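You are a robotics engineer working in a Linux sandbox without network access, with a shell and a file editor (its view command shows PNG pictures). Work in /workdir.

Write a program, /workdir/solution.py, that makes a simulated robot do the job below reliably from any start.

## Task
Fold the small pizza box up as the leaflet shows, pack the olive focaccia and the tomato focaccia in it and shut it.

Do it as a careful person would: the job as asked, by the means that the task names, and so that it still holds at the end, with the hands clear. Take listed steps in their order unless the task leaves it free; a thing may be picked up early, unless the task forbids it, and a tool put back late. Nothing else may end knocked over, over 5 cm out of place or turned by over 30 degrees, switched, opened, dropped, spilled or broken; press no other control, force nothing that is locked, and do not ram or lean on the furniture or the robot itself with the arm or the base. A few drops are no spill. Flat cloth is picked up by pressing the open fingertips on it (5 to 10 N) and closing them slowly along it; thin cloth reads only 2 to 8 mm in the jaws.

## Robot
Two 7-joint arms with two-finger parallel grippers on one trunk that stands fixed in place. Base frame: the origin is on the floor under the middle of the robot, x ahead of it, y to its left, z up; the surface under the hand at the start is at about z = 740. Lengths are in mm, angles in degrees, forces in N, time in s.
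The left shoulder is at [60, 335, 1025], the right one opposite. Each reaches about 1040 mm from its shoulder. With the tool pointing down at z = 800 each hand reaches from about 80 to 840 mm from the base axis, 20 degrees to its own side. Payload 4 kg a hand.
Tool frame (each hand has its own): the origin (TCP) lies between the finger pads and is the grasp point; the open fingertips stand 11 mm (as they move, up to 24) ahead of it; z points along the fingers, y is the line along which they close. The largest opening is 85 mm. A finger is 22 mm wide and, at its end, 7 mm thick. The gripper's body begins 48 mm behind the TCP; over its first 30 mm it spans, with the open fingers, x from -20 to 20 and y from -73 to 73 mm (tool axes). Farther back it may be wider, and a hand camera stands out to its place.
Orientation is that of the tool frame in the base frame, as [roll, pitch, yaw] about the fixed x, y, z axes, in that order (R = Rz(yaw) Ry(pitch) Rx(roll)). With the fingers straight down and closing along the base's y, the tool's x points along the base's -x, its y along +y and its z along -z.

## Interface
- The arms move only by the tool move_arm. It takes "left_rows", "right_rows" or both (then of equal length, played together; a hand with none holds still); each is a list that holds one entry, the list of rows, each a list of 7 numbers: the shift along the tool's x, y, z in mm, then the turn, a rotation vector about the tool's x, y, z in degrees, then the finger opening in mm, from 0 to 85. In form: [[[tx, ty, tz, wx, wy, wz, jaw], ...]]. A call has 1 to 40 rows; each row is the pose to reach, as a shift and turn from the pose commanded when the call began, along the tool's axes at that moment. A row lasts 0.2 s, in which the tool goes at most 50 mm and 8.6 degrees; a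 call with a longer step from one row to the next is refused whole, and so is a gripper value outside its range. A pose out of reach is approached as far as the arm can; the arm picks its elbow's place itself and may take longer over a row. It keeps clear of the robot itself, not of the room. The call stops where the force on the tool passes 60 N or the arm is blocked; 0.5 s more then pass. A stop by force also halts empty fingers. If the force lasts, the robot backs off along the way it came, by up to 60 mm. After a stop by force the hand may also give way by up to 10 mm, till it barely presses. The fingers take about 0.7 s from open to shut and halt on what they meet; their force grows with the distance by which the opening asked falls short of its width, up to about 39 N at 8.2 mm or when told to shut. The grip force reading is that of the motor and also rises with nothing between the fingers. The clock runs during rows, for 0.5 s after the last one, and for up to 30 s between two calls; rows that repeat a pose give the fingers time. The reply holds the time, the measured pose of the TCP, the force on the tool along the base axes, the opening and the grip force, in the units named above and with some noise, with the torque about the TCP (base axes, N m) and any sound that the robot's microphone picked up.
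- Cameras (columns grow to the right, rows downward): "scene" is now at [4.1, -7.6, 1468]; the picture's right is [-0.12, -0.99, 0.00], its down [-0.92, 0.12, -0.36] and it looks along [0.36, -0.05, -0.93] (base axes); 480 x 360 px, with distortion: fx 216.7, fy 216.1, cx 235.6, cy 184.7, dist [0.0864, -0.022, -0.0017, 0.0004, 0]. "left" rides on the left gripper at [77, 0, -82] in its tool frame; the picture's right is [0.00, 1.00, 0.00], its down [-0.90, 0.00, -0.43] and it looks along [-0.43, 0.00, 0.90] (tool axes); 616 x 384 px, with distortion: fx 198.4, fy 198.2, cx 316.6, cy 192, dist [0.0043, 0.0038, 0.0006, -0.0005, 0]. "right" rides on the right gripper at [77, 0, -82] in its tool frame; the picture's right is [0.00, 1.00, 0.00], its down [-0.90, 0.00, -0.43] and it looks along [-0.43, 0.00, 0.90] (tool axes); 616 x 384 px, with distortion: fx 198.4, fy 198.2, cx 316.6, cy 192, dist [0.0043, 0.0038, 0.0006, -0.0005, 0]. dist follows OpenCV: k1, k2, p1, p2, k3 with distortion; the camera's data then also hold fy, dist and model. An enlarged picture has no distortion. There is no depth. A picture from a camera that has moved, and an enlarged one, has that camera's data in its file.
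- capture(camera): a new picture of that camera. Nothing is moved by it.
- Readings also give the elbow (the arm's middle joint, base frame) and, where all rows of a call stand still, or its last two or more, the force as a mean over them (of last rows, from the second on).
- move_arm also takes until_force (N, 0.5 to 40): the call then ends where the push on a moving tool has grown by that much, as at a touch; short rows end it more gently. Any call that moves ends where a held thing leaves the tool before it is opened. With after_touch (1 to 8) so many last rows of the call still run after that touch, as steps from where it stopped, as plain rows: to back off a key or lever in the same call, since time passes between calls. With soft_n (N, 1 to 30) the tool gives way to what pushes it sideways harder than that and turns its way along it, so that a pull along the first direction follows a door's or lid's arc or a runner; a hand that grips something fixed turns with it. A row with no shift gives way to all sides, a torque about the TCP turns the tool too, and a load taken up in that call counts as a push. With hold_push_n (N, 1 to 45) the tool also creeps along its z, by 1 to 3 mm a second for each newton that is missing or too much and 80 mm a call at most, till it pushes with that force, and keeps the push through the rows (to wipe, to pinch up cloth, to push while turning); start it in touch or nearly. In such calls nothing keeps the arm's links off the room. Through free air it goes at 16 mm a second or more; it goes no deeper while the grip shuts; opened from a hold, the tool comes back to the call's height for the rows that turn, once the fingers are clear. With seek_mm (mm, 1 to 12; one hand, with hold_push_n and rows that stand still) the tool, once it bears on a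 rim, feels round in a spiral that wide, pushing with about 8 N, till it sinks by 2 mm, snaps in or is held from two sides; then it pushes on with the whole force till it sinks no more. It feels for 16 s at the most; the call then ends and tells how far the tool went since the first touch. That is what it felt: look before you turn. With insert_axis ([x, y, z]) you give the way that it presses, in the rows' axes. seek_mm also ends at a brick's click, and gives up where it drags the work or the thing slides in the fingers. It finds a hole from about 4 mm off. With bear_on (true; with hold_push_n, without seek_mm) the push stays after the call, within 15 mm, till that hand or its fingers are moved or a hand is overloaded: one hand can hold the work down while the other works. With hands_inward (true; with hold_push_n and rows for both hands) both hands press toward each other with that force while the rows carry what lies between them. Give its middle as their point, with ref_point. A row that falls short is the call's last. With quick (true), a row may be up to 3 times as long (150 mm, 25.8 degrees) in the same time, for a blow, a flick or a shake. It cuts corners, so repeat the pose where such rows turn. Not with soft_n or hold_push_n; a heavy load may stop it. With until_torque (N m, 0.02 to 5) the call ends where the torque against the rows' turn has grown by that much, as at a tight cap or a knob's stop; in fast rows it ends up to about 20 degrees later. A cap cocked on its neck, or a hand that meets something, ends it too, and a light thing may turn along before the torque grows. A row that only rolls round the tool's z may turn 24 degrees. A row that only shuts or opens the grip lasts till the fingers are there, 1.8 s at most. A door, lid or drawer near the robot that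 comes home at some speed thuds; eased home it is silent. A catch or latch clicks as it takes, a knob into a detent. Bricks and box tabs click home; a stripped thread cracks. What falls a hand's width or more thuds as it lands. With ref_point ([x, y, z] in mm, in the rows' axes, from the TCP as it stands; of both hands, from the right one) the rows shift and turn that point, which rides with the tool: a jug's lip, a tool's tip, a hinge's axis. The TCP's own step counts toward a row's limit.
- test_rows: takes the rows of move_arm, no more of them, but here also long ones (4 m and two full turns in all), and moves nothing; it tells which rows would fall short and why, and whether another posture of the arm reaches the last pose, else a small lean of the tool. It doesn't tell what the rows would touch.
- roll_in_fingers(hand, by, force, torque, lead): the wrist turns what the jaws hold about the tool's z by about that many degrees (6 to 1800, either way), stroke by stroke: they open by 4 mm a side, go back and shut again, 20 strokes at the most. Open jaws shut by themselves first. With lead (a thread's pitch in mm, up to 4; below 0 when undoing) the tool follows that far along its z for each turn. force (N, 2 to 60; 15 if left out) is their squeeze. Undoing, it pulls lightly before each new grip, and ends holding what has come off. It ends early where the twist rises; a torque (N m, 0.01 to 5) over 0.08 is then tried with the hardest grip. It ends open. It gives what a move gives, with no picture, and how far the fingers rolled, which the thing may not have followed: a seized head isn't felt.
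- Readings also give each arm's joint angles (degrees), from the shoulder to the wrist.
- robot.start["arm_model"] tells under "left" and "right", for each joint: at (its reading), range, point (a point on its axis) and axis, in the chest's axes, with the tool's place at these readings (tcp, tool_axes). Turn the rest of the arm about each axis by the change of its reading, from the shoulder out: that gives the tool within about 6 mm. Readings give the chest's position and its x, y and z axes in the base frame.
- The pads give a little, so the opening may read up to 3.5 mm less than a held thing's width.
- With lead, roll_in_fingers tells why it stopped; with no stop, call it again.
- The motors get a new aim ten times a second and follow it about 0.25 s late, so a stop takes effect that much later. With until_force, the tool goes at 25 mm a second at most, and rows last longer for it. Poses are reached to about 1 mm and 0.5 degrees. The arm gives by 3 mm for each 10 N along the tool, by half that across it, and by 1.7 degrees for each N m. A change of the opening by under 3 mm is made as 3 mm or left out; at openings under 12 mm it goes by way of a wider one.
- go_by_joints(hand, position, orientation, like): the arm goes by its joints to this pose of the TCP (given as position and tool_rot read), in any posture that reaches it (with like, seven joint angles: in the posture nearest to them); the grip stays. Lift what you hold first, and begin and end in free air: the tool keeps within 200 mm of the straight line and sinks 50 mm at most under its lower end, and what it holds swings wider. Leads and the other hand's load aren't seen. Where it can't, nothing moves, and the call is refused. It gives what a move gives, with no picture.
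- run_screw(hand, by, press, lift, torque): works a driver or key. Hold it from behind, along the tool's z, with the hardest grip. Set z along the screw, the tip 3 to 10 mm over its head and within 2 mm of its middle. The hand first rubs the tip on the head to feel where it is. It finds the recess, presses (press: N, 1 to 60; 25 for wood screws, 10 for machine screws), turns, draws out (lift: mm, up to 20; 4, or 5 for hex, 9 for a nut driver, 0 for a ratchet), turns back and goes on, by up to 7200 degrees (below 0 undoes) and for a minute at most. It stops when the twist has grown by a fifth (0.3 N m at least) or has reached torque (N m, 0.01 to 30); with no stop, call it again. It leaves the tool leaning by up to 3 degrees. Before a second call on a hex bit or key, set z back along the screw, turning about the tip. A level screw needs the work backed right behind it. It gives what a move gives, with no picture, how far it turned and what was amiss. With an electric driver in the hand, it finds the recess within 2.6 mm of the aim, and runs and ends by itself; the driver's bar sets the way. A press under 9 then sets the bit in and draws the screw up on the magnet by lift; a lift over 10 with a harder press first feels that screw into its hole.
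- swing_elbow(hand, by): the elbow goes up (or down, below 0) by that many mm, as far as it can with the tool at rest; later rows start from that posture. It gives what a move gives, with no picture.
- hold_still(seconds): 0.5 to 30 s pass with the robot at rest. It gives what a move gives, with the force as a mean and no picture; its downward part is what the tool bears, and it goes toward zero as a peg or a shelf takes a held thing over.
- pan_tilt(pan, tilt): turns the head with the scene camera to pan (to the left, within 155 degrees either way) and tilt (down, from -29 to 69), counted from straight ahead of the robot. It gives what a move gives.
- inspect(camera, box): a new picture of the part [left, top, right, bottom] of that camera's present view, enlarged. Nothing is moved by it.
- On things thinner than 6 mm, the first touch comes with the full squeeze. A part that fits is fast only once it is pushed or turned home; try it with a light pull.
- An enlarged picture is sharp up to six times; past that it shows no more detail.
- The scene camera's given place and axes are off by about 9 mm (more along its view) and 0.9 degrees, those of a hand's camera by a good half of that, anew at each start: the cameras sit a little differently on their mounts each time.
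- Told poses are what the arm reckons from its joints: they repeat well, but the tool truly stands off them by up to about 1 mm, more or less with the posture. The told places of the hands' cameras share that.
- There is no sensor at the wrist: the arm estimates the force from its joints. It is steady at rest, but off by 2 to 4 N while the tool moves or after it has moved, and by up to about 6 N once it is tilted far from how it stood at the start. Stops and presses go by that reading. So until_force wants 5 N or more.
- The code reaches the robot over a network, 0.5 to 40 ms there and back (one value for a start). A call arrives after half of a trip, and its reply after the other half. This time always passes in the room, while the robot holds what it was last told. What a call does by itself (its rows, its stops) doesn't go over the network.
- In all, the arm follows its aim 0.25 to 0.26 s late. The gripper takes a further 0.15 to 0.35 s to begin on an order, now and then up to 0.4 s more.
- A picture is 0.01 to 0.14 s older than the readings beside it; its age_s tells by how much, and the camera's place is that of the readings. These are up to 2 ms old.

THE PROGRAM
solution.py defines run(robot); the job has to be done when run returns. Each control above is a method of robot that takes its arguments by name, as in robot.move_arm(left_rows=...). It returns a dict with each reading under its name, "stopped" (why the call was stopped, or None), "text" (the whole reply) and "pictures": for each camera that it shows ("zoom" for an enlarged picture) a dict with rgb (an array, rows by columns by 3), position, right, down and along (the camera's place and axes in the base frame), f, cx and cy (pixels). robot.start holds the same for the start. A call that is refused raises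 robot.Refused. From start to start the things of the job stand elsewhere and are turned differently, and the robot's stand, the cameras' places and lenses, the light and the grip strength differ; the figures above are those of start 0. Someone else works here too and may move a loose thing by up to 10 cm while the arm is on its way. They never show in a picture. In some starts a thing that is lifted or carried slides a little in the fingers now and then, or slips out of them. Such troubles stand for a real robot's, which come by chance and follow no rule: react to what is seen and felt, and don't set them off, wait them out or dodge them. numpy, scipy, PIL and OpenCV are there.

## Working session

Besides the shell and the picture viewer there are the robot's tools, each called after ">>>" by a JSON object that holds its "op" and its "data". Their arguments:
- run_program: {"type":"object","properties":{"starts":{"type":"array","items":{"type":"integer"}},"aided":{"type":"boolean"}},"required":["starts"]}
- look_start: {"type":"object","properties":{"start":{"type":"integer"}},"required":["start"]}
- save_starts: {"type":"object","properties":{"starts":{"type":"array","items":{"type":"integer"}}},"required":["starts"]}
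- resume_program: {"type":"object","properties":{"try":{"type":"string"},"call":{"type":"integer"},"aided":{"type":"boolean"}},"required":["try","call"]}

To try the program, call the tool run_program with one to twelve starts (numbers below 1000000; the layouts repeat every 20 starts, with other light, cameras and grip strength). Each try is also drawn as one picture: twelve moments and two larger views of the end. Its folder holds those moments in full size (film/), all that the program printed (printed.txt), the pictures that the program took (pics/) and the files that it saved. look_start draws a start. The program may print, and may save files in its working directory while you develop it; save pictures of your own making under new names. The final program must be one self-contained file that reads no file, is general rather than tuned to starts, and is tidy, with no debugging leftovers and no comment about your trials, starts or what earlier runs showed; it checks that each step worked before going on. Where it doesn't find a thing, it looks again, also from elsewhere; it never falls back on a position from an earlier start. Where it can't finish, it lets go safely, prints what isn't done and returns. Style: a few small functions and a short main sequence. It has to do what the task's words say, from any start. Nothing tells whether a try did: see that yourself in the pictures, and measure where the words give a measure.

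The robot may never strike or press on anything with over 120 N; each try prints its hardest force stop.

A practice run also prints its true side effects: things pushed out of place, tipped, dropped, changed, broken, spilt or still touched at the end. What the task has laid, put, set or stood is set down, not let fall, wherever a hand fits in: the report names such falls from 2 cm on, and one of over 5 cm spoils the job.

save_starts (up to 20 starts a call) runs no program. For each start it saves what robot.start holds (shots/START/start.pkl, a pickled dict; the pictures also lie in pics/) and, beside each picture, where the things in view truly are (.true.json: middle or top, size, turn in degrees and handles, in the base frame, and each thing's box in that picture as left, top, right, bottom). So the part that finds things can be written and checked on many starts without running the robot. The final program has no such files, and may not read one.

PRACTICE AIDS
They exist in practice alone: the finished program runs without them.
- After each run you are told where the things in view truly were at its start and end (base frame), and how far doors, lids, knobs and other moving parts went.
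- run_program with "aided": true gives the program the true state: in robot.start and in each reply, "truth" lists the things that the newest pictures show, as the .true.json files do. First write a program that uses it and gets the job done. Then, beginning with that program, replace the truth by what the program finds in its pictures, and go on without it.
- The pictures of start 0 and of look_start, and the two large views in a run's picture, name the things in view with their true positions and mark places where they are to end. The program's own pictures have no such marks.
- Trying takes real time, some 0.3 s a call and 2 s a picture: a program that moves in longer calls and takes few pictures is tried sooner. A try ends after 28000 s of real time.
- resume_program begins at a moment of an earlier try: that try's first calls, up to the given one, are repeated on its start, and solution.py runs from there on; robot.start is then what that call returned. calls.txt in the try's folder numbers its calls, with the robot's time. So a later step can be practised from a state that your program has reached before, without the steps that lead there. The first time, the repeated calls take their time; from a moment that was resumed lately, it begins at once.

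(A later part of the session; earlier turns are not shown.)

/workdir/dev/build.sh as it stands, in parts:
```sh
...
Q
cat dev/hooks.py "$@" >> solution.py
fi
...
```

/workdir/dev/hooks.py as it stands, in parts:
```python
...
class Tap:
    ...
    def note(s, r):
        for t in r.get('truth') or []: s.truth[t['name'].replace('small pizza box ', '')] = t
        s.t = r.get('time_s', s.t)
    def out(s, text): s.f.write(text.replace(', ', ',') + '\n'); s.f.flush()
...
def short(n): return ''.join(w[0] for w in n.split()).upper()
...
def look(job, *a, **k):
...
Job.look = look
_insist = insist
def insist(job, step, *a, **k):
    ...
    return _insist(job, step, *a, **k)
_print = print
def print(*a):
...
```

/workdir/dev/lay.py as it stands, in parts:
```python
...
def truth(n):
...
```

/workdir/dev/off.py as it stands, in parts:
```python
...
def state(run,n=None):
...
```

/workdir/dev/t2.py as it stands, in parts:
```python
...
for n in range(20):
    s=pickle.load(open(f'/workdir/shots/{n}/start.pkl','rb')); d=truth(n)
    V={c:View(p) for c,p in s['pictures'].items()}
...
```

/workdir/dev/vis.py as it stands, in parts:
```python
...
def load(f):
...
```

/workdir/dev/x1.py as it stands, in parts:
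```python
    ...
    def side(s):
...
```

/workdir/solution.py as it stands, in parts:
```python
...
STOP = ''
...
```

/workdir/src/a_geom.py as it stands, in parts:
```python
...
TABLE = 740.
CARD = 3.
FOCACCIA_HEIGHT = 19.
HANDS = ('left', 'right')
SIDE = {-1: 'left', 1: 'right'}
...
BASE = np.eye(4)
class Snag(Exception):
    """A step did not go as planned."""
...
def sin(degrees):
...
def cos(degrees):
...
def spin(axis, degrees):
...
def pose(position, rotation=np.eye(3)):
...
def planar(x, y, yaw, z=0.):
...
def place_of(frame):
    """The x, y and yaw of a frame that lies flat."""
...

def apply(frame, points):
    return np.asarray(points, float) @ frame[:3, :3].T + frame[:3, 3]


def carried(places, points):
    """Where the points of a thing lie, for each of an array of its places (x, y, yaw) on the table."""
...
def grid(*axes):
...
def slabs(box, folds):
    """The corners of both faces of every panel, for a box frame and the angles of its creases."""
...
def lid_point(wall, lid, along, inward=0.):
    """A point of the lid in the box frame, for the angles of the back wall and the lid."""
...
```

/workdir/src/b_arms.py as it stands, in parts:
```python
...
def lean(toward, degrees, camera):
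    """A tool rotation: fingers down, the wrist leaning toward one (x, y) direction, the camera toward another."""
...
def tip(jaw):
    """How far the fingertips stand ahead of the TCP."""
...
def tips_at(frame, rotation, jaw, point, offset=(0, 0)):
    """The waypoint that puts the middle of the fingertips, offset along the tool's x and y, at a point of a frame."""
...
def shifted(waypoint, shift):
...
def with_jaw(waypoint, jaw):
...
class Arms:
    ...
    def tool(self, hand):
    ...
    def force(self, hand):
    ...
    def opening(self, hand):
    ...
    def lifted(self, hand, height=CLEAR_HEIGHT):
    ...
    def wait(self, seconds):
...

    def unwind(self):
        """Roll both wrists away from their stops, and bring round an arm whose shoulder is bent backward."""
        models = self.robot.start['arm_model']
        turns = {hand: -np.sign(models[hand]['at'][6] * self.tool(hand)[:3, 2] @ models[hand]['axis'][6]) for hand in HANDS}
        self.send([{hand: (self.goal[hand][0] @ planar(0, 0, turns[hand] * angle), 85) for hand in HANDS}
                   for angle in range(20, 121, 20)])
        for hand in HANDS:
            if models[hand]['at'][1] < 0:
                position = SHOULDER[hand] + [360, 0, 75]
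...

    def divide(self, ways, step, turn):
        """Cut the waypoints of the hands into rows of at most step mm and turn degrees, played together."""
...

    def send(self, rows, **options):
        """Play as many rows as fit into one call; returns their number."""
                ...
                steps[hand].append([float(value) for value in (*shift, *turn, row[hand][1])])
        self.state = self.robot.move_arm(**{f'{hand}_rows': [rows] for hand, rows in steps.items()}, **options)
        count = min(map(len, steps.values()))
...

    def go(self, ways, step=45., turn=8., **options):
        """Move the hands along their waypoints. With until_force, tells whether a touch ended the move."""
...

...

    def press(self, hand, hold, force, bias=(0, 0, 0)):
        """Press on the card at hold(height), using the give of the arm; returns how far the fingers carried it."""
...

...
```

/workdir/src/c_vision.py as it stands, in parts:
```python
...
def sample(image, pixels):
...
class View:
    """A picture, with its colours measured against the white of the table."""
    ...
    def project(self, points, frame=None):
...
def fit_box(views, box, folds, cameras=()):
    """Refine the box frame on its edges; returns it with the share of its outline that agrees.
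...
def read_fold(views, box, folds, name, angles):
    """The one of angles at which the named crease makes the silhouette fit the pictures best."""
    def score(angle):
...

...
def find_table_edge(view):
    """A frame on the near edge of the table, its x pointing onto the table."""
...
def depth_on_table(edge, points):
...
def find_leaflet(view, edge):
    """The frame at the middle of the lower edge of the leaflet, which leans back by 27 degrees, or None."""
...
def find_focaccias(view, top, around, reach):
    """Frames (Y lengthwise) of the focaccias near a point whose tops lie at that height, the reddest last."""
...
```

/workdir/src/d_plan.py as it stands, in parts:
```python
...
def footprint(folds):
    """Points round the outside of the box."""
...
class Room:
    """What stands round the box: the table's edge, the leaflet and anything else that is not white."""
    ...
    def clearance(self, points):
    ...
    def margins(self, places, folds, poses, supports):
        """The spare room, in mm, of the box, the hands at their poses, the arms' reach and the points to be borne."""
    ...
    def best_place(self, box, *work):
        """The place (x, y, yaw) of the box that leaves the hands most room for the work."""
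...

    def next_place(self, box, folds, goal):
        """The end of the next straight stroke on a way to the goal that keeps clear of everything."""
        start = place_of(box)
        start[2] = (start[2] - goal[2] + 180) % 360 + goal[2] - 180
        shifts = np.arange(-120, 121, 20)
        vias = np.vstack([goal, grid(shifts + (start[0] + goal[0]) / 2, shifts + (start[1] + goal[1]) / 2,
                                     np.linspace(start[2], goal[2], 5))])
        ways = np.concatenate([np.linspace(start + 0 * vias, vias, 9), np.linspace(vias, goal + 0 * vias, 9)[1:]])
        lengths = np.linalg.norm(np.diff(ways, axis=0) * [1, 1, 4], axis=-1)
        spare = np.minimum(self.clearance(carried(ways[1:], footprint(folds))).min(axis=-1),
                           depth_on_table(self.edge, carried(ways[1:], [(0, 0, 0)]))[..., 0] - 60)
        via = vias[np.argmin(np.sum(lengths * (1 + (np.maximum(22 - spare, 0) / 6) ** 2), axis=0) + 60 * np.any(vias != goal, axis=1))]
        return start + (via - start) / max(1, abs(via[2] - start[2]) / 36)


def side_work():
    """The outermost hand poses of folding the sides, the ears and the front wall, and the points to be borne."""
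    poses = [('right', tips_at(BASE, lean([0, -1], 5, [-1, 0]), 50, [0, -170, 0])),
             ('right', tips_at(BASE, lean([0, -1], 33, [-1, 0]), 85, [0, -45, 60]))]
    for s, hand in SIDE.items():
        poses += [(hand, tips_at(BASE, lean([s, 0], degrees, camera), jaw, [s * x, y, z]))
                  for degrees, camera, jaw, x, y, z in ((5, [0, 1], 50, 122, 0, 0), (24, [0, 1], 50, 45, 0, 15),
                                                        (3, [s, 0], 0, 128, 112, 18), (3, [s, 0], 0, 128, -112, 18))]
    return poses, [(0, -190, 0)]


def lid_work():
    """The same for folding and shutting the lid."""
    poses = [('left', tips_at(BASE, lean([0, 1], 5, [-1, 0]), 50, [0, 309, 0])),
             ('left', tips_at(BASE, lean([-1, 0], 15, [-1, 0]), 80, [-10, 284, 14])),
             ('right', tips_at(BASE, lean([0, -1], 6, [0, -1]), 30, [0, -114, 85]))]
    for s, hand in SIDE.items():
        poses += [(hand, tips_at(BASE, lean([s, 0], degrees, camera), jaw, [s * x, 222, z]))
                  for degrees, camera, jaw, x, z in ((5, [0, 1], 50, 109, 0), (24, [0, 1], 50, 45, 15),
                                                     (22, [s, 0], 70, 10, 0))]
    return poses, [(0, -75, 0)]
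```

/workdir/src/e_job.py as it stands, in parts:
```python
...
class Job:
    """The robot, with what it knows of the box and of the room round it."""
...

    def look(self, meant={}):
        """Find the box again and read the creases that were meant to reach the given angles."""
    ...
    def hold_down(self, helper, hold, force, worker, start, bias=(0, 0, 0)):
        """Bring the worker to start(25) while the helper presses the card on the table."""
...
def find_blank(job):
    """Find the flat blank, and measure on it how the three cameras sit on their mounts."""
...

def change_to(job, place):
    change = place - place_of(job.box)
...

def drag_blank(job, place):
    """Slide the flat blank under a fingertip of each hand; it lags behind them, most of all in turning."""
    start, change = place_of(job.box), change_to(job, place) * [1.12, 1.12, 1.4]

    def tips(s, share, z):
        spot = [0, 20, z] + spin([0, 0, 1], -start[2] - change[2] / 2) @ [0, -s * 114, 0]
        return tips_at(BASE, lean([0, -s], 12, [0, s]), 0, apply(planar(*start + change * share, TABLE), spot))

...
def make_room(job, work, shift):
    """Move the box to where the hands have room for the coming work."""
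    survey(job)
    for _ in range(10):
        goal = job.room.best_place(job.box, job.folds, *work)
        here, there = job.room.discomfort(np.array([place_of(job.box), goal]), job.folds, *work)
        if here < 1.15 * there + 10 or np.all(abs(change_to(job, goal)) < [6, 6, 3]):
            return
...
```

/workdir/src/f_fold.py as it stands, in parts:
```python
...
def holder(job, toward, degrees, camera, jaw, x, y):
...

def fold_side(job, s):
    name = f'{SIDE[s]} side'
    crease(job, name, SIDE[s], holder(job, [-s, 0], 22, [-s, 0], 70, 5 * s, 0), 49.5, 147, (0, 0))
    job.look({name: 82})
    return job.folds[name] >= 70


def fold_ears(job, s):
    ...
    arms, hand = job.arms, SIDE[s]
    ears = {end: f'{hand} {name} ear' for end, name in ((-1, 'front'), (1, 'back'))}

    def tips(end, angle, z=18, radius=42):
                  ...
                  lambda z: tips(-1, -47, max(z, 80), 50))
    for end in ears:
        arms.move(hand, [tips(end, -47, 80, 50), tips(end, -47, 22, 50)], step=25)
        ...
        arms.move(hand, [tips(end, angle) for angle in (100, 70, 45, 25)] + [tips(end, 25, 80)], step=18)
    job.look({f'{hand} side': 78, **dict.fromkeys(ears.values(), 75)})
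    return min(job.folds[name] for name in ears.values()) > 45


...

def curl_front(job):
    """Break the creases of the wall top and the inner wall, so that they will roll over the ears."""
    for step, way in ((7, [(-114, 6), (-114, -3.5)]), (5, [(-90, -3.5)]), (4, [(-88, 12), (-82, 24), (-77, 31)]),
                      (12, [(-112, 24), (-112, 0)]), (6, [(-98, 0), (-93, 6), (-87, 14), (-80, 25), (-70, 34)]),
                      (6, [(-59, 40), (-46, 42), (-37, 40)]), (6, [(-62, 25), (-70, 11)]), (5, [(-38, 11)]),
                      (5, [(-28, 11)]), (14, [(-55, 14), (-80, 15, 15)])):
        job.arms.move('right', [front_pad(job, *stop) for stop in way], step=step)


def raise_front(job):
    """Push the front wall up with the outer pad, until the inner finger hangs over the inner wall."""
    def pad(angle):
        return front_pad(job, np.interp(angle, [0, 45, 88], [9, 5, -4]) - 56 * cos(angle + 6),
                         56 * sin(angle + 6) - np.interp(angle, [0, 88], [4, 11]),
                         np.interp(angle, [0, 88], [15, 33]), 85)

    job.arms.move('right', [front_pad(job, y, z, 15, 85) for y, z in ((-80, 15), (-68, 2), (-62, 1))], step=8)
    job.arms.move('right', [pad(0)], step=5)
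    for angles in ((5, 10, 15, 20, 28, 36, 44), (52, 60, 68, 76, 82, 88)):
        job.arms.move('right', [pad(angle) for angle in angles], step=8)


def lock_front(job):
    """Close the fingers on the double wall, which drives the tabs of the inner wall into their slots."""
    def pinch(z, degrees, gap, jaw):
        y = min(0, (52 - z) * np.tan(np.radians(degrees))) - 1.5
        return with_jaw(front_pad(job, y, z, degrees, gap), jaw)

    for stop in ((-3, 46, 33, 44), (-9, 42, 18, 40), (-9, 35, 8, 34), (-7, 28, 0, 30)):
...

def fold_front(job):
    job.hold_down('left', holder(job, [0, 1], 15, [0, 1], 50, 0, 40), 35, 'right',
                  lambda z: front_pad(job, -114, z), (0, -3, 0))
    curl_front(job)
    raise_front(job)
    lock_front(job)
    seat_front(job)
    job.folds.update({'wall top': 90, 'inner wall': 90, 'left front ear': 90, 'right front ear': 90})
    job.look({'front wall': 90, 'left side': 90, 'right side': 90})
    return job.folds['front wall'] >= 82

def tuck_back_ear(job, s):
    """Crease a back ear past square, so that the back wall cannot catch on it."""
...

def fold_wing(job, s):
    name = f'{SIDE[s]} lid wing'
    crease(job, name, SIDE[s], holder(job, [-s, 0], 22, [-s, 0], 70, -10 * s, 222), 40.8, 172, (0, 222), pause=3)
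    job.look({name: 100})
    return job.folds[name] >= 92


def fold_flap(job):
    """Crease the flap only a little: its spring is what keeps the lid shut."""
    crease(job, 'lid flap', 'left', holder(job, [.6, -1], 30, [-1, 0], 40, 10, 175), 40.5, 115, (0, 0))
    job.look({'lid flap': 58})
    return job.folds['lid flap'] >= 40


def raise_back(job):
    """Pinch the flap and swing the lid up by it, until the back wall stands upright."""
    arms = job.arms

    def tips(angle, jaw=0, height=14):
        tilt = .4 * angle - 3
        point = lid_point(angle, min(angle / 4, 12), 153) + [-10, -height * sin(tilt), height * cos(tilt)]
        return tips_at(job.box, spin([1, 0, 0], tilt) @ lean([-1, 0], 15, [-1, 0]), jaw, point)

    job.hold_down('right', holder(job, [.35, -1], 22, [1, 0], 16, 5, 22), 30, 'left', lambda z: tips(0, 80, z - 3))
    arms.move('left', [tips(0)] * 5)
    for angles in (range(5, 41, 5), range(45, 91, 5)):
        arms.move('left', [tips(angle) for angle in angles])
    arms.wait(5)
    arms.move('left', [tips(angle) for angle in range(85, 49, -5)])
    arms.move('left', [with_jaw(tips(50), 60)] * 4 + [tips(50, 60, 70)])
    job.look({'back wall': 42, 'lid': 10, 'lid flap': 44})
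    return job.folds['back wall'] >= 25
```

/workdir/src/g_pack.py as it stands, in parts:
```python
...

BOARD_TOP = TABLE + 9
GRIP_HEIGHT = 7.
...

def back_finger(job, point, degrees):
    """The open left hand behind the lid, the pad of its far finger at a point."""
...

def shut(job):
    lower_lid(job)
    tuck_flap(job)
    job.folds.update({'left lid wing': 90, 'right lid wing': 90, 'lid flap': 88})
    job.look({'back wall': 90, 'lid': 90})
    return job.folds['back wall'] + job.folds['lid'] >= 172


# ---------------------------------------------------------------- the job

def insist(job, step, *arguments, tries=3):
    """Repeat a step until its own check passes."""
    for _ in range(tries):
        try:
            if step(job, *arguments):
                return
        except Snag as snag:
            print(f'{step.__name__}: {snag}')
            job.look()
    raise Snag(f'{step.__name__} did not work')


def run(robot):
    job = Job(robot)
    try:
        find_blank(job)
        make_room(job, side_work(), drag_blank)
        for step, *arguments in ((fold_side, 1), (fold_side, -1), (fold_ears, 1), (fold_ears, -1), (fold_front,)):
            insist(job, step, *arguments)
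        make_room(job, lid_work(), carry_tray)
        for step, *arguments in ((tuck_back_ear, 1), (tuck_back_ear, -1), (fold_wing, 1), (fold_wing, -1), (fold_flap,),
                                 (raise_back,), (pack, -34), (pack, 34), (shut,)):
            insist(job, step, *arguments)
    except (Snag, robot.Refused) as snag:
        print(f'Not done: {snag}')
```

```bash
cd /workdir; python3 - <<'Q'
import re
def sub(f, old, new):
    p=f'src/{f}.py'; s=open(p).read()
    assert s.count(old)==1,(f,old[:40],s.count(old))
    open(p,'w').write(s.replace(old,new))
def between(f, start, end, new):
    p=f'src/{f}.py'; s=open(p).read()
    i=s.index(start); j=s.index(end,i+1) if end else len(s)
    open(p,'w').write(s[:i]+new+s[j:])
open('dev/ed.py','w').write('''def sub(f, old, new):
    p=f'/workdir/src/{f}.py'; s=open(p).read()
    assert s.count(old)==1,(f,old[:40],s.count(old))
    open(p,'w').write(s.replace(old,new))
def between(f, start, end, new):
    p=f'/workdir/src/{f}.py'; s=open(p).read()
    i=s.index(start); j=s.index(end,i+1) if end else len(s)
    open(p,'w').write(s[:i]+new+s[j:])
''')
between('b_arms','    def unwind(self):','    def divide(','''    def unwind(self):
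        """Turn the cameras ahead and the elbows outward: then the wrists can roll and the hands work side by side."""
        for s, hand in SIDE.items():
            self.state = self.robot.go_by_joints(hand=hand, position=[430, -s * 230, 1080], orientation=[180, 0, 0],
                                                 like=[-25, 24, -68, 85, 22, 85, -43])
            self.goal[hand] = self.tool(hand), 85

''')
between('d_plan','    def next_place(','def side_work','''    def next_place(self, box, folds, goal):
        """The end of the next straight stroke on a roomy way to the goal; where it is tight, strokes are short."""
        cell, start = np.array([12., 12., 3.]), goal - change_to(box, goal)
        first = np.floor(np.minimum(start - goal, 0) / cell) - [10, 10, 3]
        shape = np.int32(np.maximum(start - goal, 0) / cell - first) + [11, 11, 4]
        places = goal + (np.stack(np.indices(shape), -1) + first) * cell
        spare = np.minimum(self.clearance(carried(places, footprint(folds))).min(axis=-1),
                           depth_on_table(self.edge, carried(places, [(0, 0, 0)]))[..., 0] - 60)
        toll = (np.maximum(24 - spare, 0) / 6) ** 2
        steps = np.linalg.norm(np.indices((3, 3, 3)) - 1, axis=0)
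        to_go = np.where(np.all(places == goal, axis=-1), 0, 1e6)
        for _ in range(80):
            to_go = np.minimum(to_go, toll + ndimage.grey_erosion(to_go, structure=-steps))
        strokes = places - start
        lines = np.moveaxis((start + strokes * np.linspace(.2, 1, 5)[:, None, None, None, None] - goal) / cell - first, -1, 0)
        cost = .9 * np.linalg.norm(strokes / cell, axis=-1) * (1 + ndimage.map_coordinates(toll, lines, order=1).mean(axis=0))
        stray = np.linalg.norm(strokes * [.1, .1, .7], axis=-1)
        cost[(stray > np.maximum(spare, 12)) | (abs(strokes[..., 2]) > 36)] = np.inf
        return places[np.unravel_index(np.argmin(cost + to_go), shape)]


''')
sub('a_geom','def apply(frame, points):','''def change_to(frame, place):
    """The shift and the shortest turn that bring a flat frame to a place."""
    change = place - place_of(frame)
    return np.array([*change[:2], (change[2] + 180) % 360 - 180])


def apply(frame, points):''')
between('e_job','def change_to(','def drag_blank','')
sub('e_job','change_to(job, place)','change_to(job.box, place)')
sub('e_job','change_to(job, goal)','change_to(job.box, goal)')
sub('e_job',"for _ in range(10):","for _ in range(16):")
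sub('e_job',"""        return tips_at(BASE, lean([0, -s], 12, [0, s]), 0, apply(planar(*start + change * share, TABLE), spot))""",
"""        rotation = spin([0, 0, 1], change[2] * (share - .5)) @ lean([0, -s], 12, [0, s])
        return tips_at(BASE, rotation, 0, apply(planar(*start + change * share, TABLE), spot))""")
sub('e_job',"* [1.12, 1.12, 1.4]","* [1.12, 1.12, 1.2]")
# planner poses
between('d_plan','def side_work',None,'''def side_work():
    """The outermost hand poses of folding the sides, the ears and the front wall, and the points to be borne."""
    poses = [('right', tips_at(BASE, lean([0, -1], 5, [-1, 0]), 50, [0, -170, 0])),
             ('right', tips_at(BASE, lean([0, -1], 33, [-1, 0]), 85, [0, -45, 60]))]
    for s, hand in SIDE.items():
        poses += [(hand, tips_at(BASE, lean([s, 0], degrees, camera), jaw, [s * x, y, z]))
                  for degrees, camera, jaw, x, y, z in ((5, [0, 1], 50, 122, 0, 0), (24, [0, 1], 50, 45, 0, 15),
                                                        (3, [s, 0], 0, 128, 112, 18), (3, [s, 0], 0, 128, -112, 18),
                                                        (3, [s, 0], 0, 73, 116, 140), (3, [s, 0], 0, 50, 92, 18))]
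    return poses, [(0, -190, 0)]


def lid_work():
    """The same for folding and shutting the lid."""
    poses = [('left', tips_at(BASE, lean([0, 1], 5, [-1, 0]), 50, [-25, 309, z])) for z in (0, 140)]
    poses += [('left', tips_at(BASE, lean([-1, 0], 15, [-1, 0]), 80, [-10, 284, 14])),
              ('right', tips_at(BASE, lean([0, -1], 6, [0, -1]), 30, [0, -114, 85]))]
    for s, hand in SIDE.items():
        poses += [(hand, tips_at(BASE, lean([s, 0], degrees, camera), jaw, [s * x, 222, z]))
                  for degrees, camera, jaw, x, z in ((5, [0, 1], 50, 109, 0), (24, [0, 1], 50, 45, 15),
                                                     (22, [s, 0], 70, 10, 0), (5, [0, 1], 50, 88, 140))]
    return poses, [(0, -75, 0)]
''')
Q
cat > dev/t3.py <<'Q'
exec(open('/workdir/dev/off.py').read())
np.set_printoptions(precision=0)
for n in map(int,sys.argv[1:]) if sys.argv[1:] else range(20):
    s=pickle.load(open(f'/workdir/shots/{n}/start.pkl','rb')); d=truth(n); t0=time.time()
    V={c:View(p) for c,p in s['pictures'].items()}
    t=d['small pizza box']; B=planar(*t['centre'][:2],t['yaw'],TABLE)
    B,k=fit_box(list(V.values()),B,{},[[v] for v in V.values()])
    edge=find_table_edge(V['scene'])
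    L=find_leaflet(V['left'],edge)
    if L is None: L=find_leaflet(V['scene'],edge)
    R=Room(V['scene'],edge,L,slabs(B,{}))
    w=({},*side_work()); g=R.best_place(B,*w); m=R.margins(g[None],*w)[:,0]; out=f'{n} {place_of(B)}->{g} {m.min():.0f}#{m.argmin()}'
    b=B; k=0; worst=99
    while np.abs(change_to(b,g)).max()>1 and k<16:
        p=R.next_place(b,{},g); worst=min(worst,R.clearance(carried(np.linspace(p-change_to(b,p),p,10)[1:],footprint({}))).min()); b=planar(*p,TABLE); k+=1
    F={'left side':90,'right side':90,'front wall':90,'wall top':90,'inner wall':90,**{f'{a} {e} ear':90 for a in HANDS for e in ('front','back')}}
    w=(F,*lid_work()); g=R.best_place(b,*w); m=R.margins(g[None],*w)[:,0]
    print(out,f'strokes {k} {worst:.0f} tray {g} {m.min():.0f}#{m.argmin()}',f'{time.time()-t0:.0f}s')
Q
python3 dev/t3.py
```

```text
0 [ 489.  166. -106.]->[ 500  104 -102] 25#14 strokes 1 28 tray [388 112 -90] 32#7 2s
1 [501. 127. -94.]->[ 532   88 -102] 11#14 strokes 16 38 tray [412  56 -78] 17#1 2s
2 [375. 155. -54.]->[444 144 -90] 31#0 strokes 2 26 tray [396 144 -90] 34#7 2s
3 [372. 198.  -9.]->[444 192 -90] 31#0 strokes 16 17 tray [348 160 -90] 27#14 4s
4 [424. 147.  -4.]->[492 120 -94] 24#0 strokes 16 21 tray [388 112 -90] 32#7 2s
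5 [477. 104. -86.]->[484 120 -90] 25#14 strokes 1 38 tray [396 136 -90] 28#14 2s
6 [ 435.  309. -108.]->[420 272 -90] 5#14 strokes 1 35 tray [364 232 -90] 31#0 1s
7 [406. 212. -69.]->[436 232 -90] 29#1 strokes 2 4 tray [404 184 -90] 25#26 2s
8 [516. 170. -92.]->[500 168 -90] 27#14 strokes 1 53 tray [404 168 -90] 29#7 1s
9 [505. 229. -94.]->[ 508  232 -102] 2#1 strokes 16 23 tray [ 412  264 -102] 17#26 2s
10 [ 485.  188. -127.]->[500 128 -90] 30#0 strokes 2 30 tray [388 104 -90] 28#7 2s
11 [511. 204. -79.]->[492 160 -90] 28#14 strokes 1 22 tray [404 168 -90] 29#7 1s
12 [ 528.  175. -107.]->[540 112 -90] 30#1 strokes 1 58 tray [412  96 -78] 19#1 1s
13 [440. 175.  20.]->[540  72 -94] 27#0 strokes 5 23 tray [388 104 -90] 28#7 2s
14 [ 481.  203. -117.]->[484 176 -90] 30#1 strokes 1 30 tray [396 136 -90] 30#7 2s
15 [ 505.   73. -122.]->[564  16 -90] 26#14 strokes 1 35 tray [380  72 -90] 23#7 1s
16 [490. 310. -87.]->[ 428  304 -102] 19#40 strokes 3 -3 tray [356 296 -98] 23#14 1s
17 [545. 178. -91.]->[492 168 -86] 27#14 strokes 1 40 tray [396 160 -90] 29#14 1s
18 [ 398.  230. -137.]->[452 200 -90] 34#1 strokes 2 35 tray [404 168 -90] 29#7 1s
19 [535. 210. -89.]->[516 152 -90] 28#40 strokes 1 34 tray [404 168 -90] 29#7 1s
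```

```bash
cd /workdir; python3 - <<'Q'
exec(open('dev/ed.py').read())
between('d_plan','        for _ in range(80):','def side_work','''        for _ in range(80):
            to_go = np.minimum(to_go, toll / 2 + ndimage.grey_erosion(to_go + toll / 2, structure=-steps))
        strokes = (places - start) / cell
        lines = [np.moveaxis((start - goal) / cell - first + strokes * share, -1, 0) for share in (.1, .3, .5, .7, .9)]
        tolls = np.mean([ndimage.map_coordinates(toll, line, order=1) for line in lines], axis=0)
        cost = .85 * (np.linalg.norm(strokes, axis=-1) + abs(strokes).max(axis=-1) * tolls) + to_go
        stray = np.linalg.norm(strokes * [1.2, 1.2, 2], axis=-1)
        cost[(stray > np.clip(spare, 12, 26)) | ((stray < 2) & (to_go > 0))] = np.inf
        return places[np.unravel_index(np.argmin(cost), shape)]


''')
Q
sed -i 's/b=planar(\*p,TABLE); k+=1/b=planar(*p,TABLE); k+=1; out+=f" {p}" if sys.argv[1:] else ""/' dev/t3.py; python3 dev/t3.py 1 3 4 7 9 13 16 2 10 18
```

```text
1 [501. 127. -94.]->[ 532   88 -102] 11#14 [ 532.   88. -102.] strokes 1 21 tray [412  56 -78] 17#1 2s
3 [372. 198.  -9.]->[444 192 -90] 31#0 [360. 228. -18.] [312. 228. -39.] [300. 216. -45.] [300. 204. -48.] [300. 180. -66.] [300. 180. -69.] [384. 180. -90.] [444. 192. -90.] strokes 8 12 tray [396 144 -90] 33#14 2s
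4 [424. 147.  -4.]->[492 120 -94] 24#0 [420. 132. -40.] [420.  96. -76.] [480. 108. -94.] [492. 120. -94.] strokes 4 22 tray [396 136 -90] 30#7 2s
7 [406. 212. -69.]->[436 232 -90] 29#1 [388. 184. -75.] [436. 232. -90.] strokes 2 -0 tray [404 184 -90] 25#26 3s
9 [505. 229. -94.]->[ 508  232 -102] 2#1 [508. 232. -99.] [ 508.  232. -102.] strokes 2 20 tray [ 412  264 -102] 17#26 2s
13 [440. 175.  20.]->[540  72 -94] 27#0 [432. 144. -16.] [432. 120. -52.] [432.  84. -79.] [480.  72. -91.] [516.  72. -94.] [540.  72. -94.] strokes 6 22 tray [388 104 -90] 28#7 2s
16 [490. 310. -87.]->[ 428  304 -102] 19#40 [464. 280. -93.] [440. 304. -99.] [ 428.  304. -102.] strokes 3 -3 tray [356 296 -98] 23#14 2s
2 [375. 155. -54.]->[444 144 -90] 31#0 [420. 144. -84.] [444. 144. -90.] strokes 2 26 tray [396 144 -90] 34#7 1s
10 [ 485.  188. -127.]->[500 128 -90] 30#0 [500. 128. -90.] strokes 1 30 tray [388 104 -90] 28#7 2s
18 [ 398.  230. -137.]->[452 200 -90] 34#1 [452. 200. -99.] [452. 200. -90.] strokes 2 35 tray [404 168 -90] 29#7 2s
```

```bash
cd /workdir; python3 - <<'Q'
exec(open('dev/ed.py').read())
between('b_arms','    def go(self','    def press(','''    def go(self, ways, step=45., turn=8., carrying=False):
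        """Move the hands along their waypoints; a stop or a pose out of reach is a snag."""
        rows = self.divide(ways, step, turn)
        while rows:
            count = self.send(rows)
            stop, short = self.state['stopped'], re.search(r'.*short by.*', self.state['text'])
            if not stop and not short:
                rows = rows[count:]
                continue
            meant = dict(self.goal)
            self.goal.update({hand: (self.tool(hand), meant[hand][1]) for hand in (HANDS if stop else ways)})
            if carrying or 'held thing left' not in (stop or ''):
                raise Snag(stop or short[0])
            # Card that only lay against both fingers also counts as held.
            rest = rows[int(re.search(r'row (\\d+)', stop)[1]) - 1:]
            rows = self.divide({hand: [row.get(hand, meant[hand]) for row in rest] for hand in HANDS}, step, turn)

    def move(self, hand, way, **options):
        self.go({hand: way}, **options)

    def let_go(self):
        """Open the hands a little and lift them; the one that presses hardest goes last, as the card may spring."""
        for hand in sorted(HANDS, key=lambda hand: self.force(hand)[2]):
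            loose = self.tool(hand), min(85, self.opening(hand) + 12)
            with contextlib.suppress(Snag):
                self.move(hand, [loose] * 4 + [shifted(loose, [0, 0, 70])], step=15)

''')
sub('b_arms','def send(self, rows, **options):','def send(self, rows):')
sub('b_arms',"steps.items()}, **options)","steps.items()})")
sub('a_geom','import re\n','import contextlib\nimport re\n')
sub('e_job','def look(self, meant={}):','def look(self, meant=()):')

sub('f_fold','''def fold_side(job, s):
    name = f'{SIDE[s]} side'
    crease(job, name, SIDE[s], holder(job, [-s, 0], 22, [-s, 0], 70, 5 * s, 0), 49.5, 147, (0, 0))
    job.look({name: 82})
    return job.folds[name] >= 70
''','''def fold_side(job, s):
    crease(job, f'{SIDE[s]} side', SIDE[s], holder(job, [-s, 0], 22, [-s, 0], 70, 5 * s, 0), 49.5, 147, (0, 0))
''')
sub('f_fold',"""    ears = {end: f'{hand} {name} ear' for end, name in ((-1, 'front'), (1, 'back'))}\n""","")
sub('f_fold',"for end in ears:","for end in (-1, 1):")
sub('f_fold',"""    job.look({f'{hand} side': 78, **dict.fromkeys(ears.values(), 75)})
    return min(job.folds[name] for name in ears.values()) > 45
""","")
between('f_fold','def curl_front','def lock_front','''def curl_front(job):
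    """Curl the inner wall up, then push low against it, which breaks the crease of the narrow wall top too."""
    job.hold_down('left', holder(job, [0, 1], 15, [0, 1], 50, 0, 40), 45, 'right',
                  lambda z: front_pad(job, -114, z), (0, -7, 0))
    for step, way in ((7, [(-114, 6), (-114, -3.5)]), (5, [(-90, -3.5)]), (4, [(-88, 12), (-82, 24), (-77, 31)]),
                      (12, [(-112, 24), (-112, 0)]), (6, [(-98, 0), (-93, 6), (-87, 14), (-80, 25), (-70, 34), (-60, 39)]),
                      (8, [(-66, 25), (-68, 7.5)]), (5, [(-42, 7.5)]), (4, [(-28, 7.5)]), (4, [(-28, 11)]),
                      (14, [(-55, 14), (-85, 15), (-85, 70)])):
        job.arms.move('right', [front_pad(job, *stop) for stop in way], step=step)


def raise_front(job):
    """Push the front wall up with the outer pad, until the inner finger hangs over the inner wall."""
    def pad(angle, gap=0, above=0):
        return front_pad(job, np.interp(angle, [0, 45, 88], [9, 5, -4]) - 56 * cos(angle + 6) - gap,
                         56 * sin(angle + 6) - np.interp(angle, [0, 88], [4, 11]) + above,
                         np.interp(angle, [0, 88], [15, 33]), 85)

    first = max(job.folds.get('front wall', 0) - 12, 0)
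    job.hold_down('left', holder(job, [0, 1], 15, [0, 1], 50, 0, 40), 35, 'right',
                  lambda z: pad(first, 35, z - 12), (0, -3, 0))
    job.arms.move('right', [pad(first, 21), pad(first, 15, -1)], step=8)
    job.arms.move('right', [pad(first)], step=5)
    for angles in ((5, 10, 15, 20, 28, 36, 44), (52, 60, 68, 76, 82, 88)):
        job.arms.move('right', [pad(max(angle, first)) for angle in angles], step=8)


''')
between('f_fold','def fold_front','def tuck_back_ear','''def fold_front(job):
    raise_front(job)
    job.folds.update(dict.fromkeys(('wall top', 'inner wall', 'left front ear', 'right front ear'), 90))
    lock_front(job)
    seat_front(job)


''')
between('f_fold','def tuck_back_ear',None,'''def fold_wing(job, s):
    crease(job, f'{SIDE[s]} lid wing', SIDE[s], holder(job, [-s, 0], 22, [-s, 0], 70, -10 * s, 222), 40.8, 172, (0, 222),
           pause=3)


def fold_flap(job):
    """Crease the flap only a little: its spring is what keeps the lid shut."""
    crease(job, 'lid flap', 'left', holder(job, [1, 0], 22, [1, 0], 70, 22, 215), 40.5, 115, (-28, 0))


def tuck_back_ear(job, s):
    """Crease a back ear past square, so that the back wall cannot catch on it."""
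    def tips(angle, z=22):
        return tips_at(job.box, lean([s, 0], 3, [0, 1]), 0, [s * (89 - 42 * sin(angle)), 78 + 42 * cos(angle), z])

    job.hold_down(SIDE[-s], holder(job, [-s, 0], 25, [-s, 0], 16, -25 * s, -5), 15, SIDE[s], lambda z: tips(40, z))
    job.arms.move(SIDE[s], [tips(angle) for angle in range(45, 151, 15)], step=10)
    job.arms.wait(1.5)
    job.arms.move(SIDE[s], [tips(angle) for angle in (125, 100, 75, 55)] + [tips(50, 90)], step=18)
    job.folds[f'{SIDE[s]} back ear'] = 95


def raise_back(job):
    """Pinch the flap and swing the lid up by it, until the back wall stands upright behind its ears."""
    arms = job.arms

    def tips(angle, jaw=0, height=14):
        tilt = .4 * angle - 3
        point = lid_point(angle, min(angle / 4, 12), 153) + [-10, -height * sin(tilt), height * cos(tilt)]
        return tips_at(job.box, spin([1, 0, 0], tilt) @ lean([-1, 0], 15, [-1, 0]), jaw, point)

    for s in (-1, 1):
        tuck_back_ear(job, s)
    job.look()
    first = job.folds.get('back wall', 0)
    job.hold_down('right', holder(job, [.35, -1], 22, [1, 0], 16, 5, 22), 30, 'left', lambda z: tips(first, 80, z - 3))
    arms.move('left', [tips(first)] * 5)
    for last in (35, 90):
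        arms.move('left', [tips(angle) for angle in np.arange(first, last + 1, 5)])
        if np.linalg.norm(arms.force('left')) > 12:
            raise Snag('the back wall is caught on an ear')
        first = last
    arms.wait(5)
    arms.move('left', [tips(angle) for angle in range(85, 49, -5)])
    arms.move('left', [with_jaw(tips(50), 60)] * 4 + [tips(50, 60, 70)])
''')
between('g_pack','BOARD_TOP =','def back_finger','''BOARD = 9.
GRIP_HEIGHT = 7.
# This opening squeezes a focaccia enough to carry it and too little to dent it.
GRIP = 42.
SLOTS = (np.array([-33., 3.]), np.array([33., 3.]))


def across(frame, z, jaw):
    """The right hand across a focaccia, its fingertips z over the table, its camera turned ahead."""
    along = frame[:2, 1] * np.sign(frame[:2, 1] @ [cos(20), sin(20)])
    return with_jaw(tips_at(BASE, lean([1, 0], 0, along), GRIP, [*frame[:2, 3], TABLE + z]), jaw)


def within_box(job, frame):
    return place_of(np.linalg.inv(job.box) @ frame)


def in_box(job, frame):
    return np.all(abs(within_box(job, frame)[:2]) < 75)


def in_slot(job, frame, slot):
    x, y, yaw = within_box(job, frame)
    return np.all(abs([x, y] - slot) + abs(sin(yaw)) * np.array([55, 23]) < [14, 13])


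def focaccia_near(view, top, point, reach):
    found = find_focaccias(view, TABLE + top, point, reach)
    return min(found, key=lambda frame: np.linalg.norm(frame[:2, 3] - point[:2]), default=None)


def loose_focaccias(job, count):
    """So many focaccias outside the box, the olive one first."""
    def seen_by(camera, around, reach):
        return [frame for frame in find_focaccias(job.view(camera), TABLE + BOARD + FOCACCIA_HEIGHT, around, reach)
                if not in_box(job, frame) and depth_on_table(job.room.edge, frame[:3, 3]) > 0]

    glimpsed = [frame[:3, 3] for frame in seen_by('scene', apply(job.box, [150, 50, 0]), 420)]
    beside = apply(job.box, [(300, 70, 0), (200, 0, 0), (380, 0, 0), (300, 180, 0)])
    for around in [*glimpsed, *beside]:
        spot = [around[0] - 35, around[1], TABLE + 220]
        job.arms.move('right', [job.arms.lifted('right')] + [(pose(spot, lean([-1, 0], 25, [1, 0])), 85)] * 2)
        found = seen_by('right', around, 240)
        if len(found) == count:
            return found
    raise Snag('a focaccia is not found')


def pick(job, frame):
    """Take a focaccia by its sides; returns the waypoint of the grip."""
    arms, ground = job.arms, frame[2, 3] - TABLE - FOCACCIA_HEIGHT
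    for _ in range(4):
        arms.move('right', [across(frame, 75, 85)] * 2)
        view, before = job.view('right'), frame
        frame = focaccia_near(view, ground + FOCACCIA_HEIGHT, frame[:3, 3], 170)
        if frame is None:
            raise Snag('the focaccia is not where it was seen')
        beside = view.project(apply(frame, grid([-33, 33], [-45, -30, 30, 45], [-FOCACCIA_HEIGHT])))
        ground = CARD if in_box(job, frame) else BOARD * (np.median(sample(view.brown, beside)) > .25)
        if np.linalg.norm(before[:3, 3] - [*frame[:2, 3], TABLE + ground + FOCACCIA_HEIGHT]) < 5:
            break
    grip = across(frame, ground + GRIP_HEIGHT, GRIP)
    arms.move('right', [across(frame, 75, 57)] * 2 + [across(frame, 45, 57), with_jaw(grip, 57)], step=10)
    arms.move('right', [grip] * 5)
    return grip


def lay_down(job, waypoint):
    job.arms.move('right', [shifted(waypoint, [0, 0, 12])], step=15, carrying=True)
    job.arms.move('right', [shifted(waypoint, [0, 0, .5])], step=5)
    job.arms.move('right', [with_jaw(waypoint, 52)] * 4 + [with_jaw(shifted(waypoint, [0, 0, 90]), 52)], step=20)


def place(job, slot):
    """Carry the held focaccia low to the box and over its side, see how it sits in the fingers and lay it down."""
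    arms, target = job.arms, job.box @ planar(*slot, 0)
    outside = job.box @ planar(min(160, within_box(job, arms.tool('right'))[0]), slot[1], 0)
    arms.move('right', [arms.lifted('right', TABLE + 45 + tip(GRIP))], step=10, carrying=True)
    arms.move('right', [across(outside, 45, GRIP), across(outside, 68, GRIP)] + [across(target, 68, GRIP)] * 2,
              step=25, turn=6, carrying=True)
    tool = arms.tool('right')
    held = focaccia_near(job.view('right'), 68 + FOCACCIA_HEIGHT - GRIP_HEIGHT, tool[:3, 3], 90)
    if held is not None:
        target = pose([*np.clip(tool[:2, 3] - held[:2, 3], -25, 25), 0]) @ target
    arms.move('right', [across(target, 68, GRIP)], step=10, carrying=True)
    lay_down(job, across(target, CARD + GRIP_HEIGHT, GRIP))


def pack(job):
    """Lay the olive and then the tomato focaccia in the box; what has slipped astray is picked up again."""
    for _ in range(8):
        inside = [frame for frame in find_focaccias(job.view('right'), TABLE + CARD + FOCACCIA_HEIGHT, job.box[:3, 3], 120)
                  if in_box(job, frame)]
        free = [slot for slot in SLOTS if not any(in_slot(job, frame, slot) for frame in inside)]
        if not free:
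            return
        astray = [frame for frame in inside if not any(in_slot(job, frame, slot) for slot in SLOTS)]
        grip = None
        try:
            grip = pick(job, (astray or loose_focaccias(job, 2 - len(inside)))[0])
            place(job, free[0])
        except Snag as snag:
            print(f'Packing: {snag}')
            if grip and 'held thing left' not in str(snag):
                job.arms.move('right', [job.arms.lifted('right', TABLE + 85), shifted(grip, [0, 0, 60])], step=20)
                lay_down(job, grip)
            job.arms.let_go()
        job.look()
    raise Snag('the focaccias are not both in the box')


''')
between('g_pack','def shut(job)',None,'''def shut(job):
    lower_lid(job)
    tuck_flap(job)
    job.folds.update({'left lid wing': 90, 'right lid wing': 90, 'lid flap': 88})


# ---------------------------------------------------------------- the job

def fold(job, creases, step, *arguments):
    """Repeat a step until its creases, given with their (usual, least) angles, are seen to stand far enough."""
    for _ in range(4):
        try:
            step(job, *arguments)
        except Snag as snag:
            print(f'{step.__name__}: {snag}')
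            job.arms.let_go()
        job.look({name: usual for name, (usual, _) in creases.items()})
        if all(job.folds[name] >= least for name, (_, least) in creases.items()):
            return
    raise Snag(f'{" and ".join(creases)} would not fold')


def fold_tray(job):
    for s, side in SIDE.items():
        fold(job, {f'{side} side': (80, 68)}, fold_side, s)
    for s, side in SIDE.items():
        fold(job, {f'{side} side': (76, 0), f'{side} front ear': (74, 50), f'{side} back ear': (74, 50)}, fold_ears, s)
    fold(job, {'inner wall': (85, 55)}, curl_front)
    fold(job, {'front wall': (90, 80), 'left side': (90, 0), 'right side': (90, 0)}, fold_front)


def fold_lid(job):
    for s, side in SIDE.items():
        fold(job, {f'{side} lid wing': (100, 92)}, fold_wing, s)
    fold(job, {'lid flap': (58, 40)}, fold_flap)
    fold(job, {'back wall': (42, 25), 'lid': (10, 0), 'lid flap': (44, 0)}, raise_back)


def run(robot):
    job = Job(robot)
    try:
        find_blank(job)
        make_room(job, side_work(), drag_blank)
        fold_tray(job)
        make_room(job, lid_work(), carry_tray)
        fold_lid(job)
        pack(job)
        fold(job, {'back wall': (90, 80), 'lid': (90, 84)}, shut)
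    except (Snag, robot.Refused) as snag:
        job.arms.let_go()
        print(f'Not done: {snag}')
''')
s=open('dev/hooks.py').read()
i=s.index('_insist = insist'); j=s.index('_print = print')
s=s[:i]+'''_fold, _pack = fold, pack
def fold(job, creases, step, *a):
    job.robot.out(f'{job.robot.n} ## {step.__name__} {a}')
    if step.__name__ == STOP: raise Snag('dev stop')
    return _fold(job, creases, step, *a)
def pack(job):
    job.robot.out(f'{job.robot.n} ## pack')
    if STOP == 'pack': raise Snag('dev stop')
    return _pack(job)
'''+s[j:]
open('dev/hooks.py','w').write(s)
Q
dev/build.sh
```

```text
1174 solution.py
```

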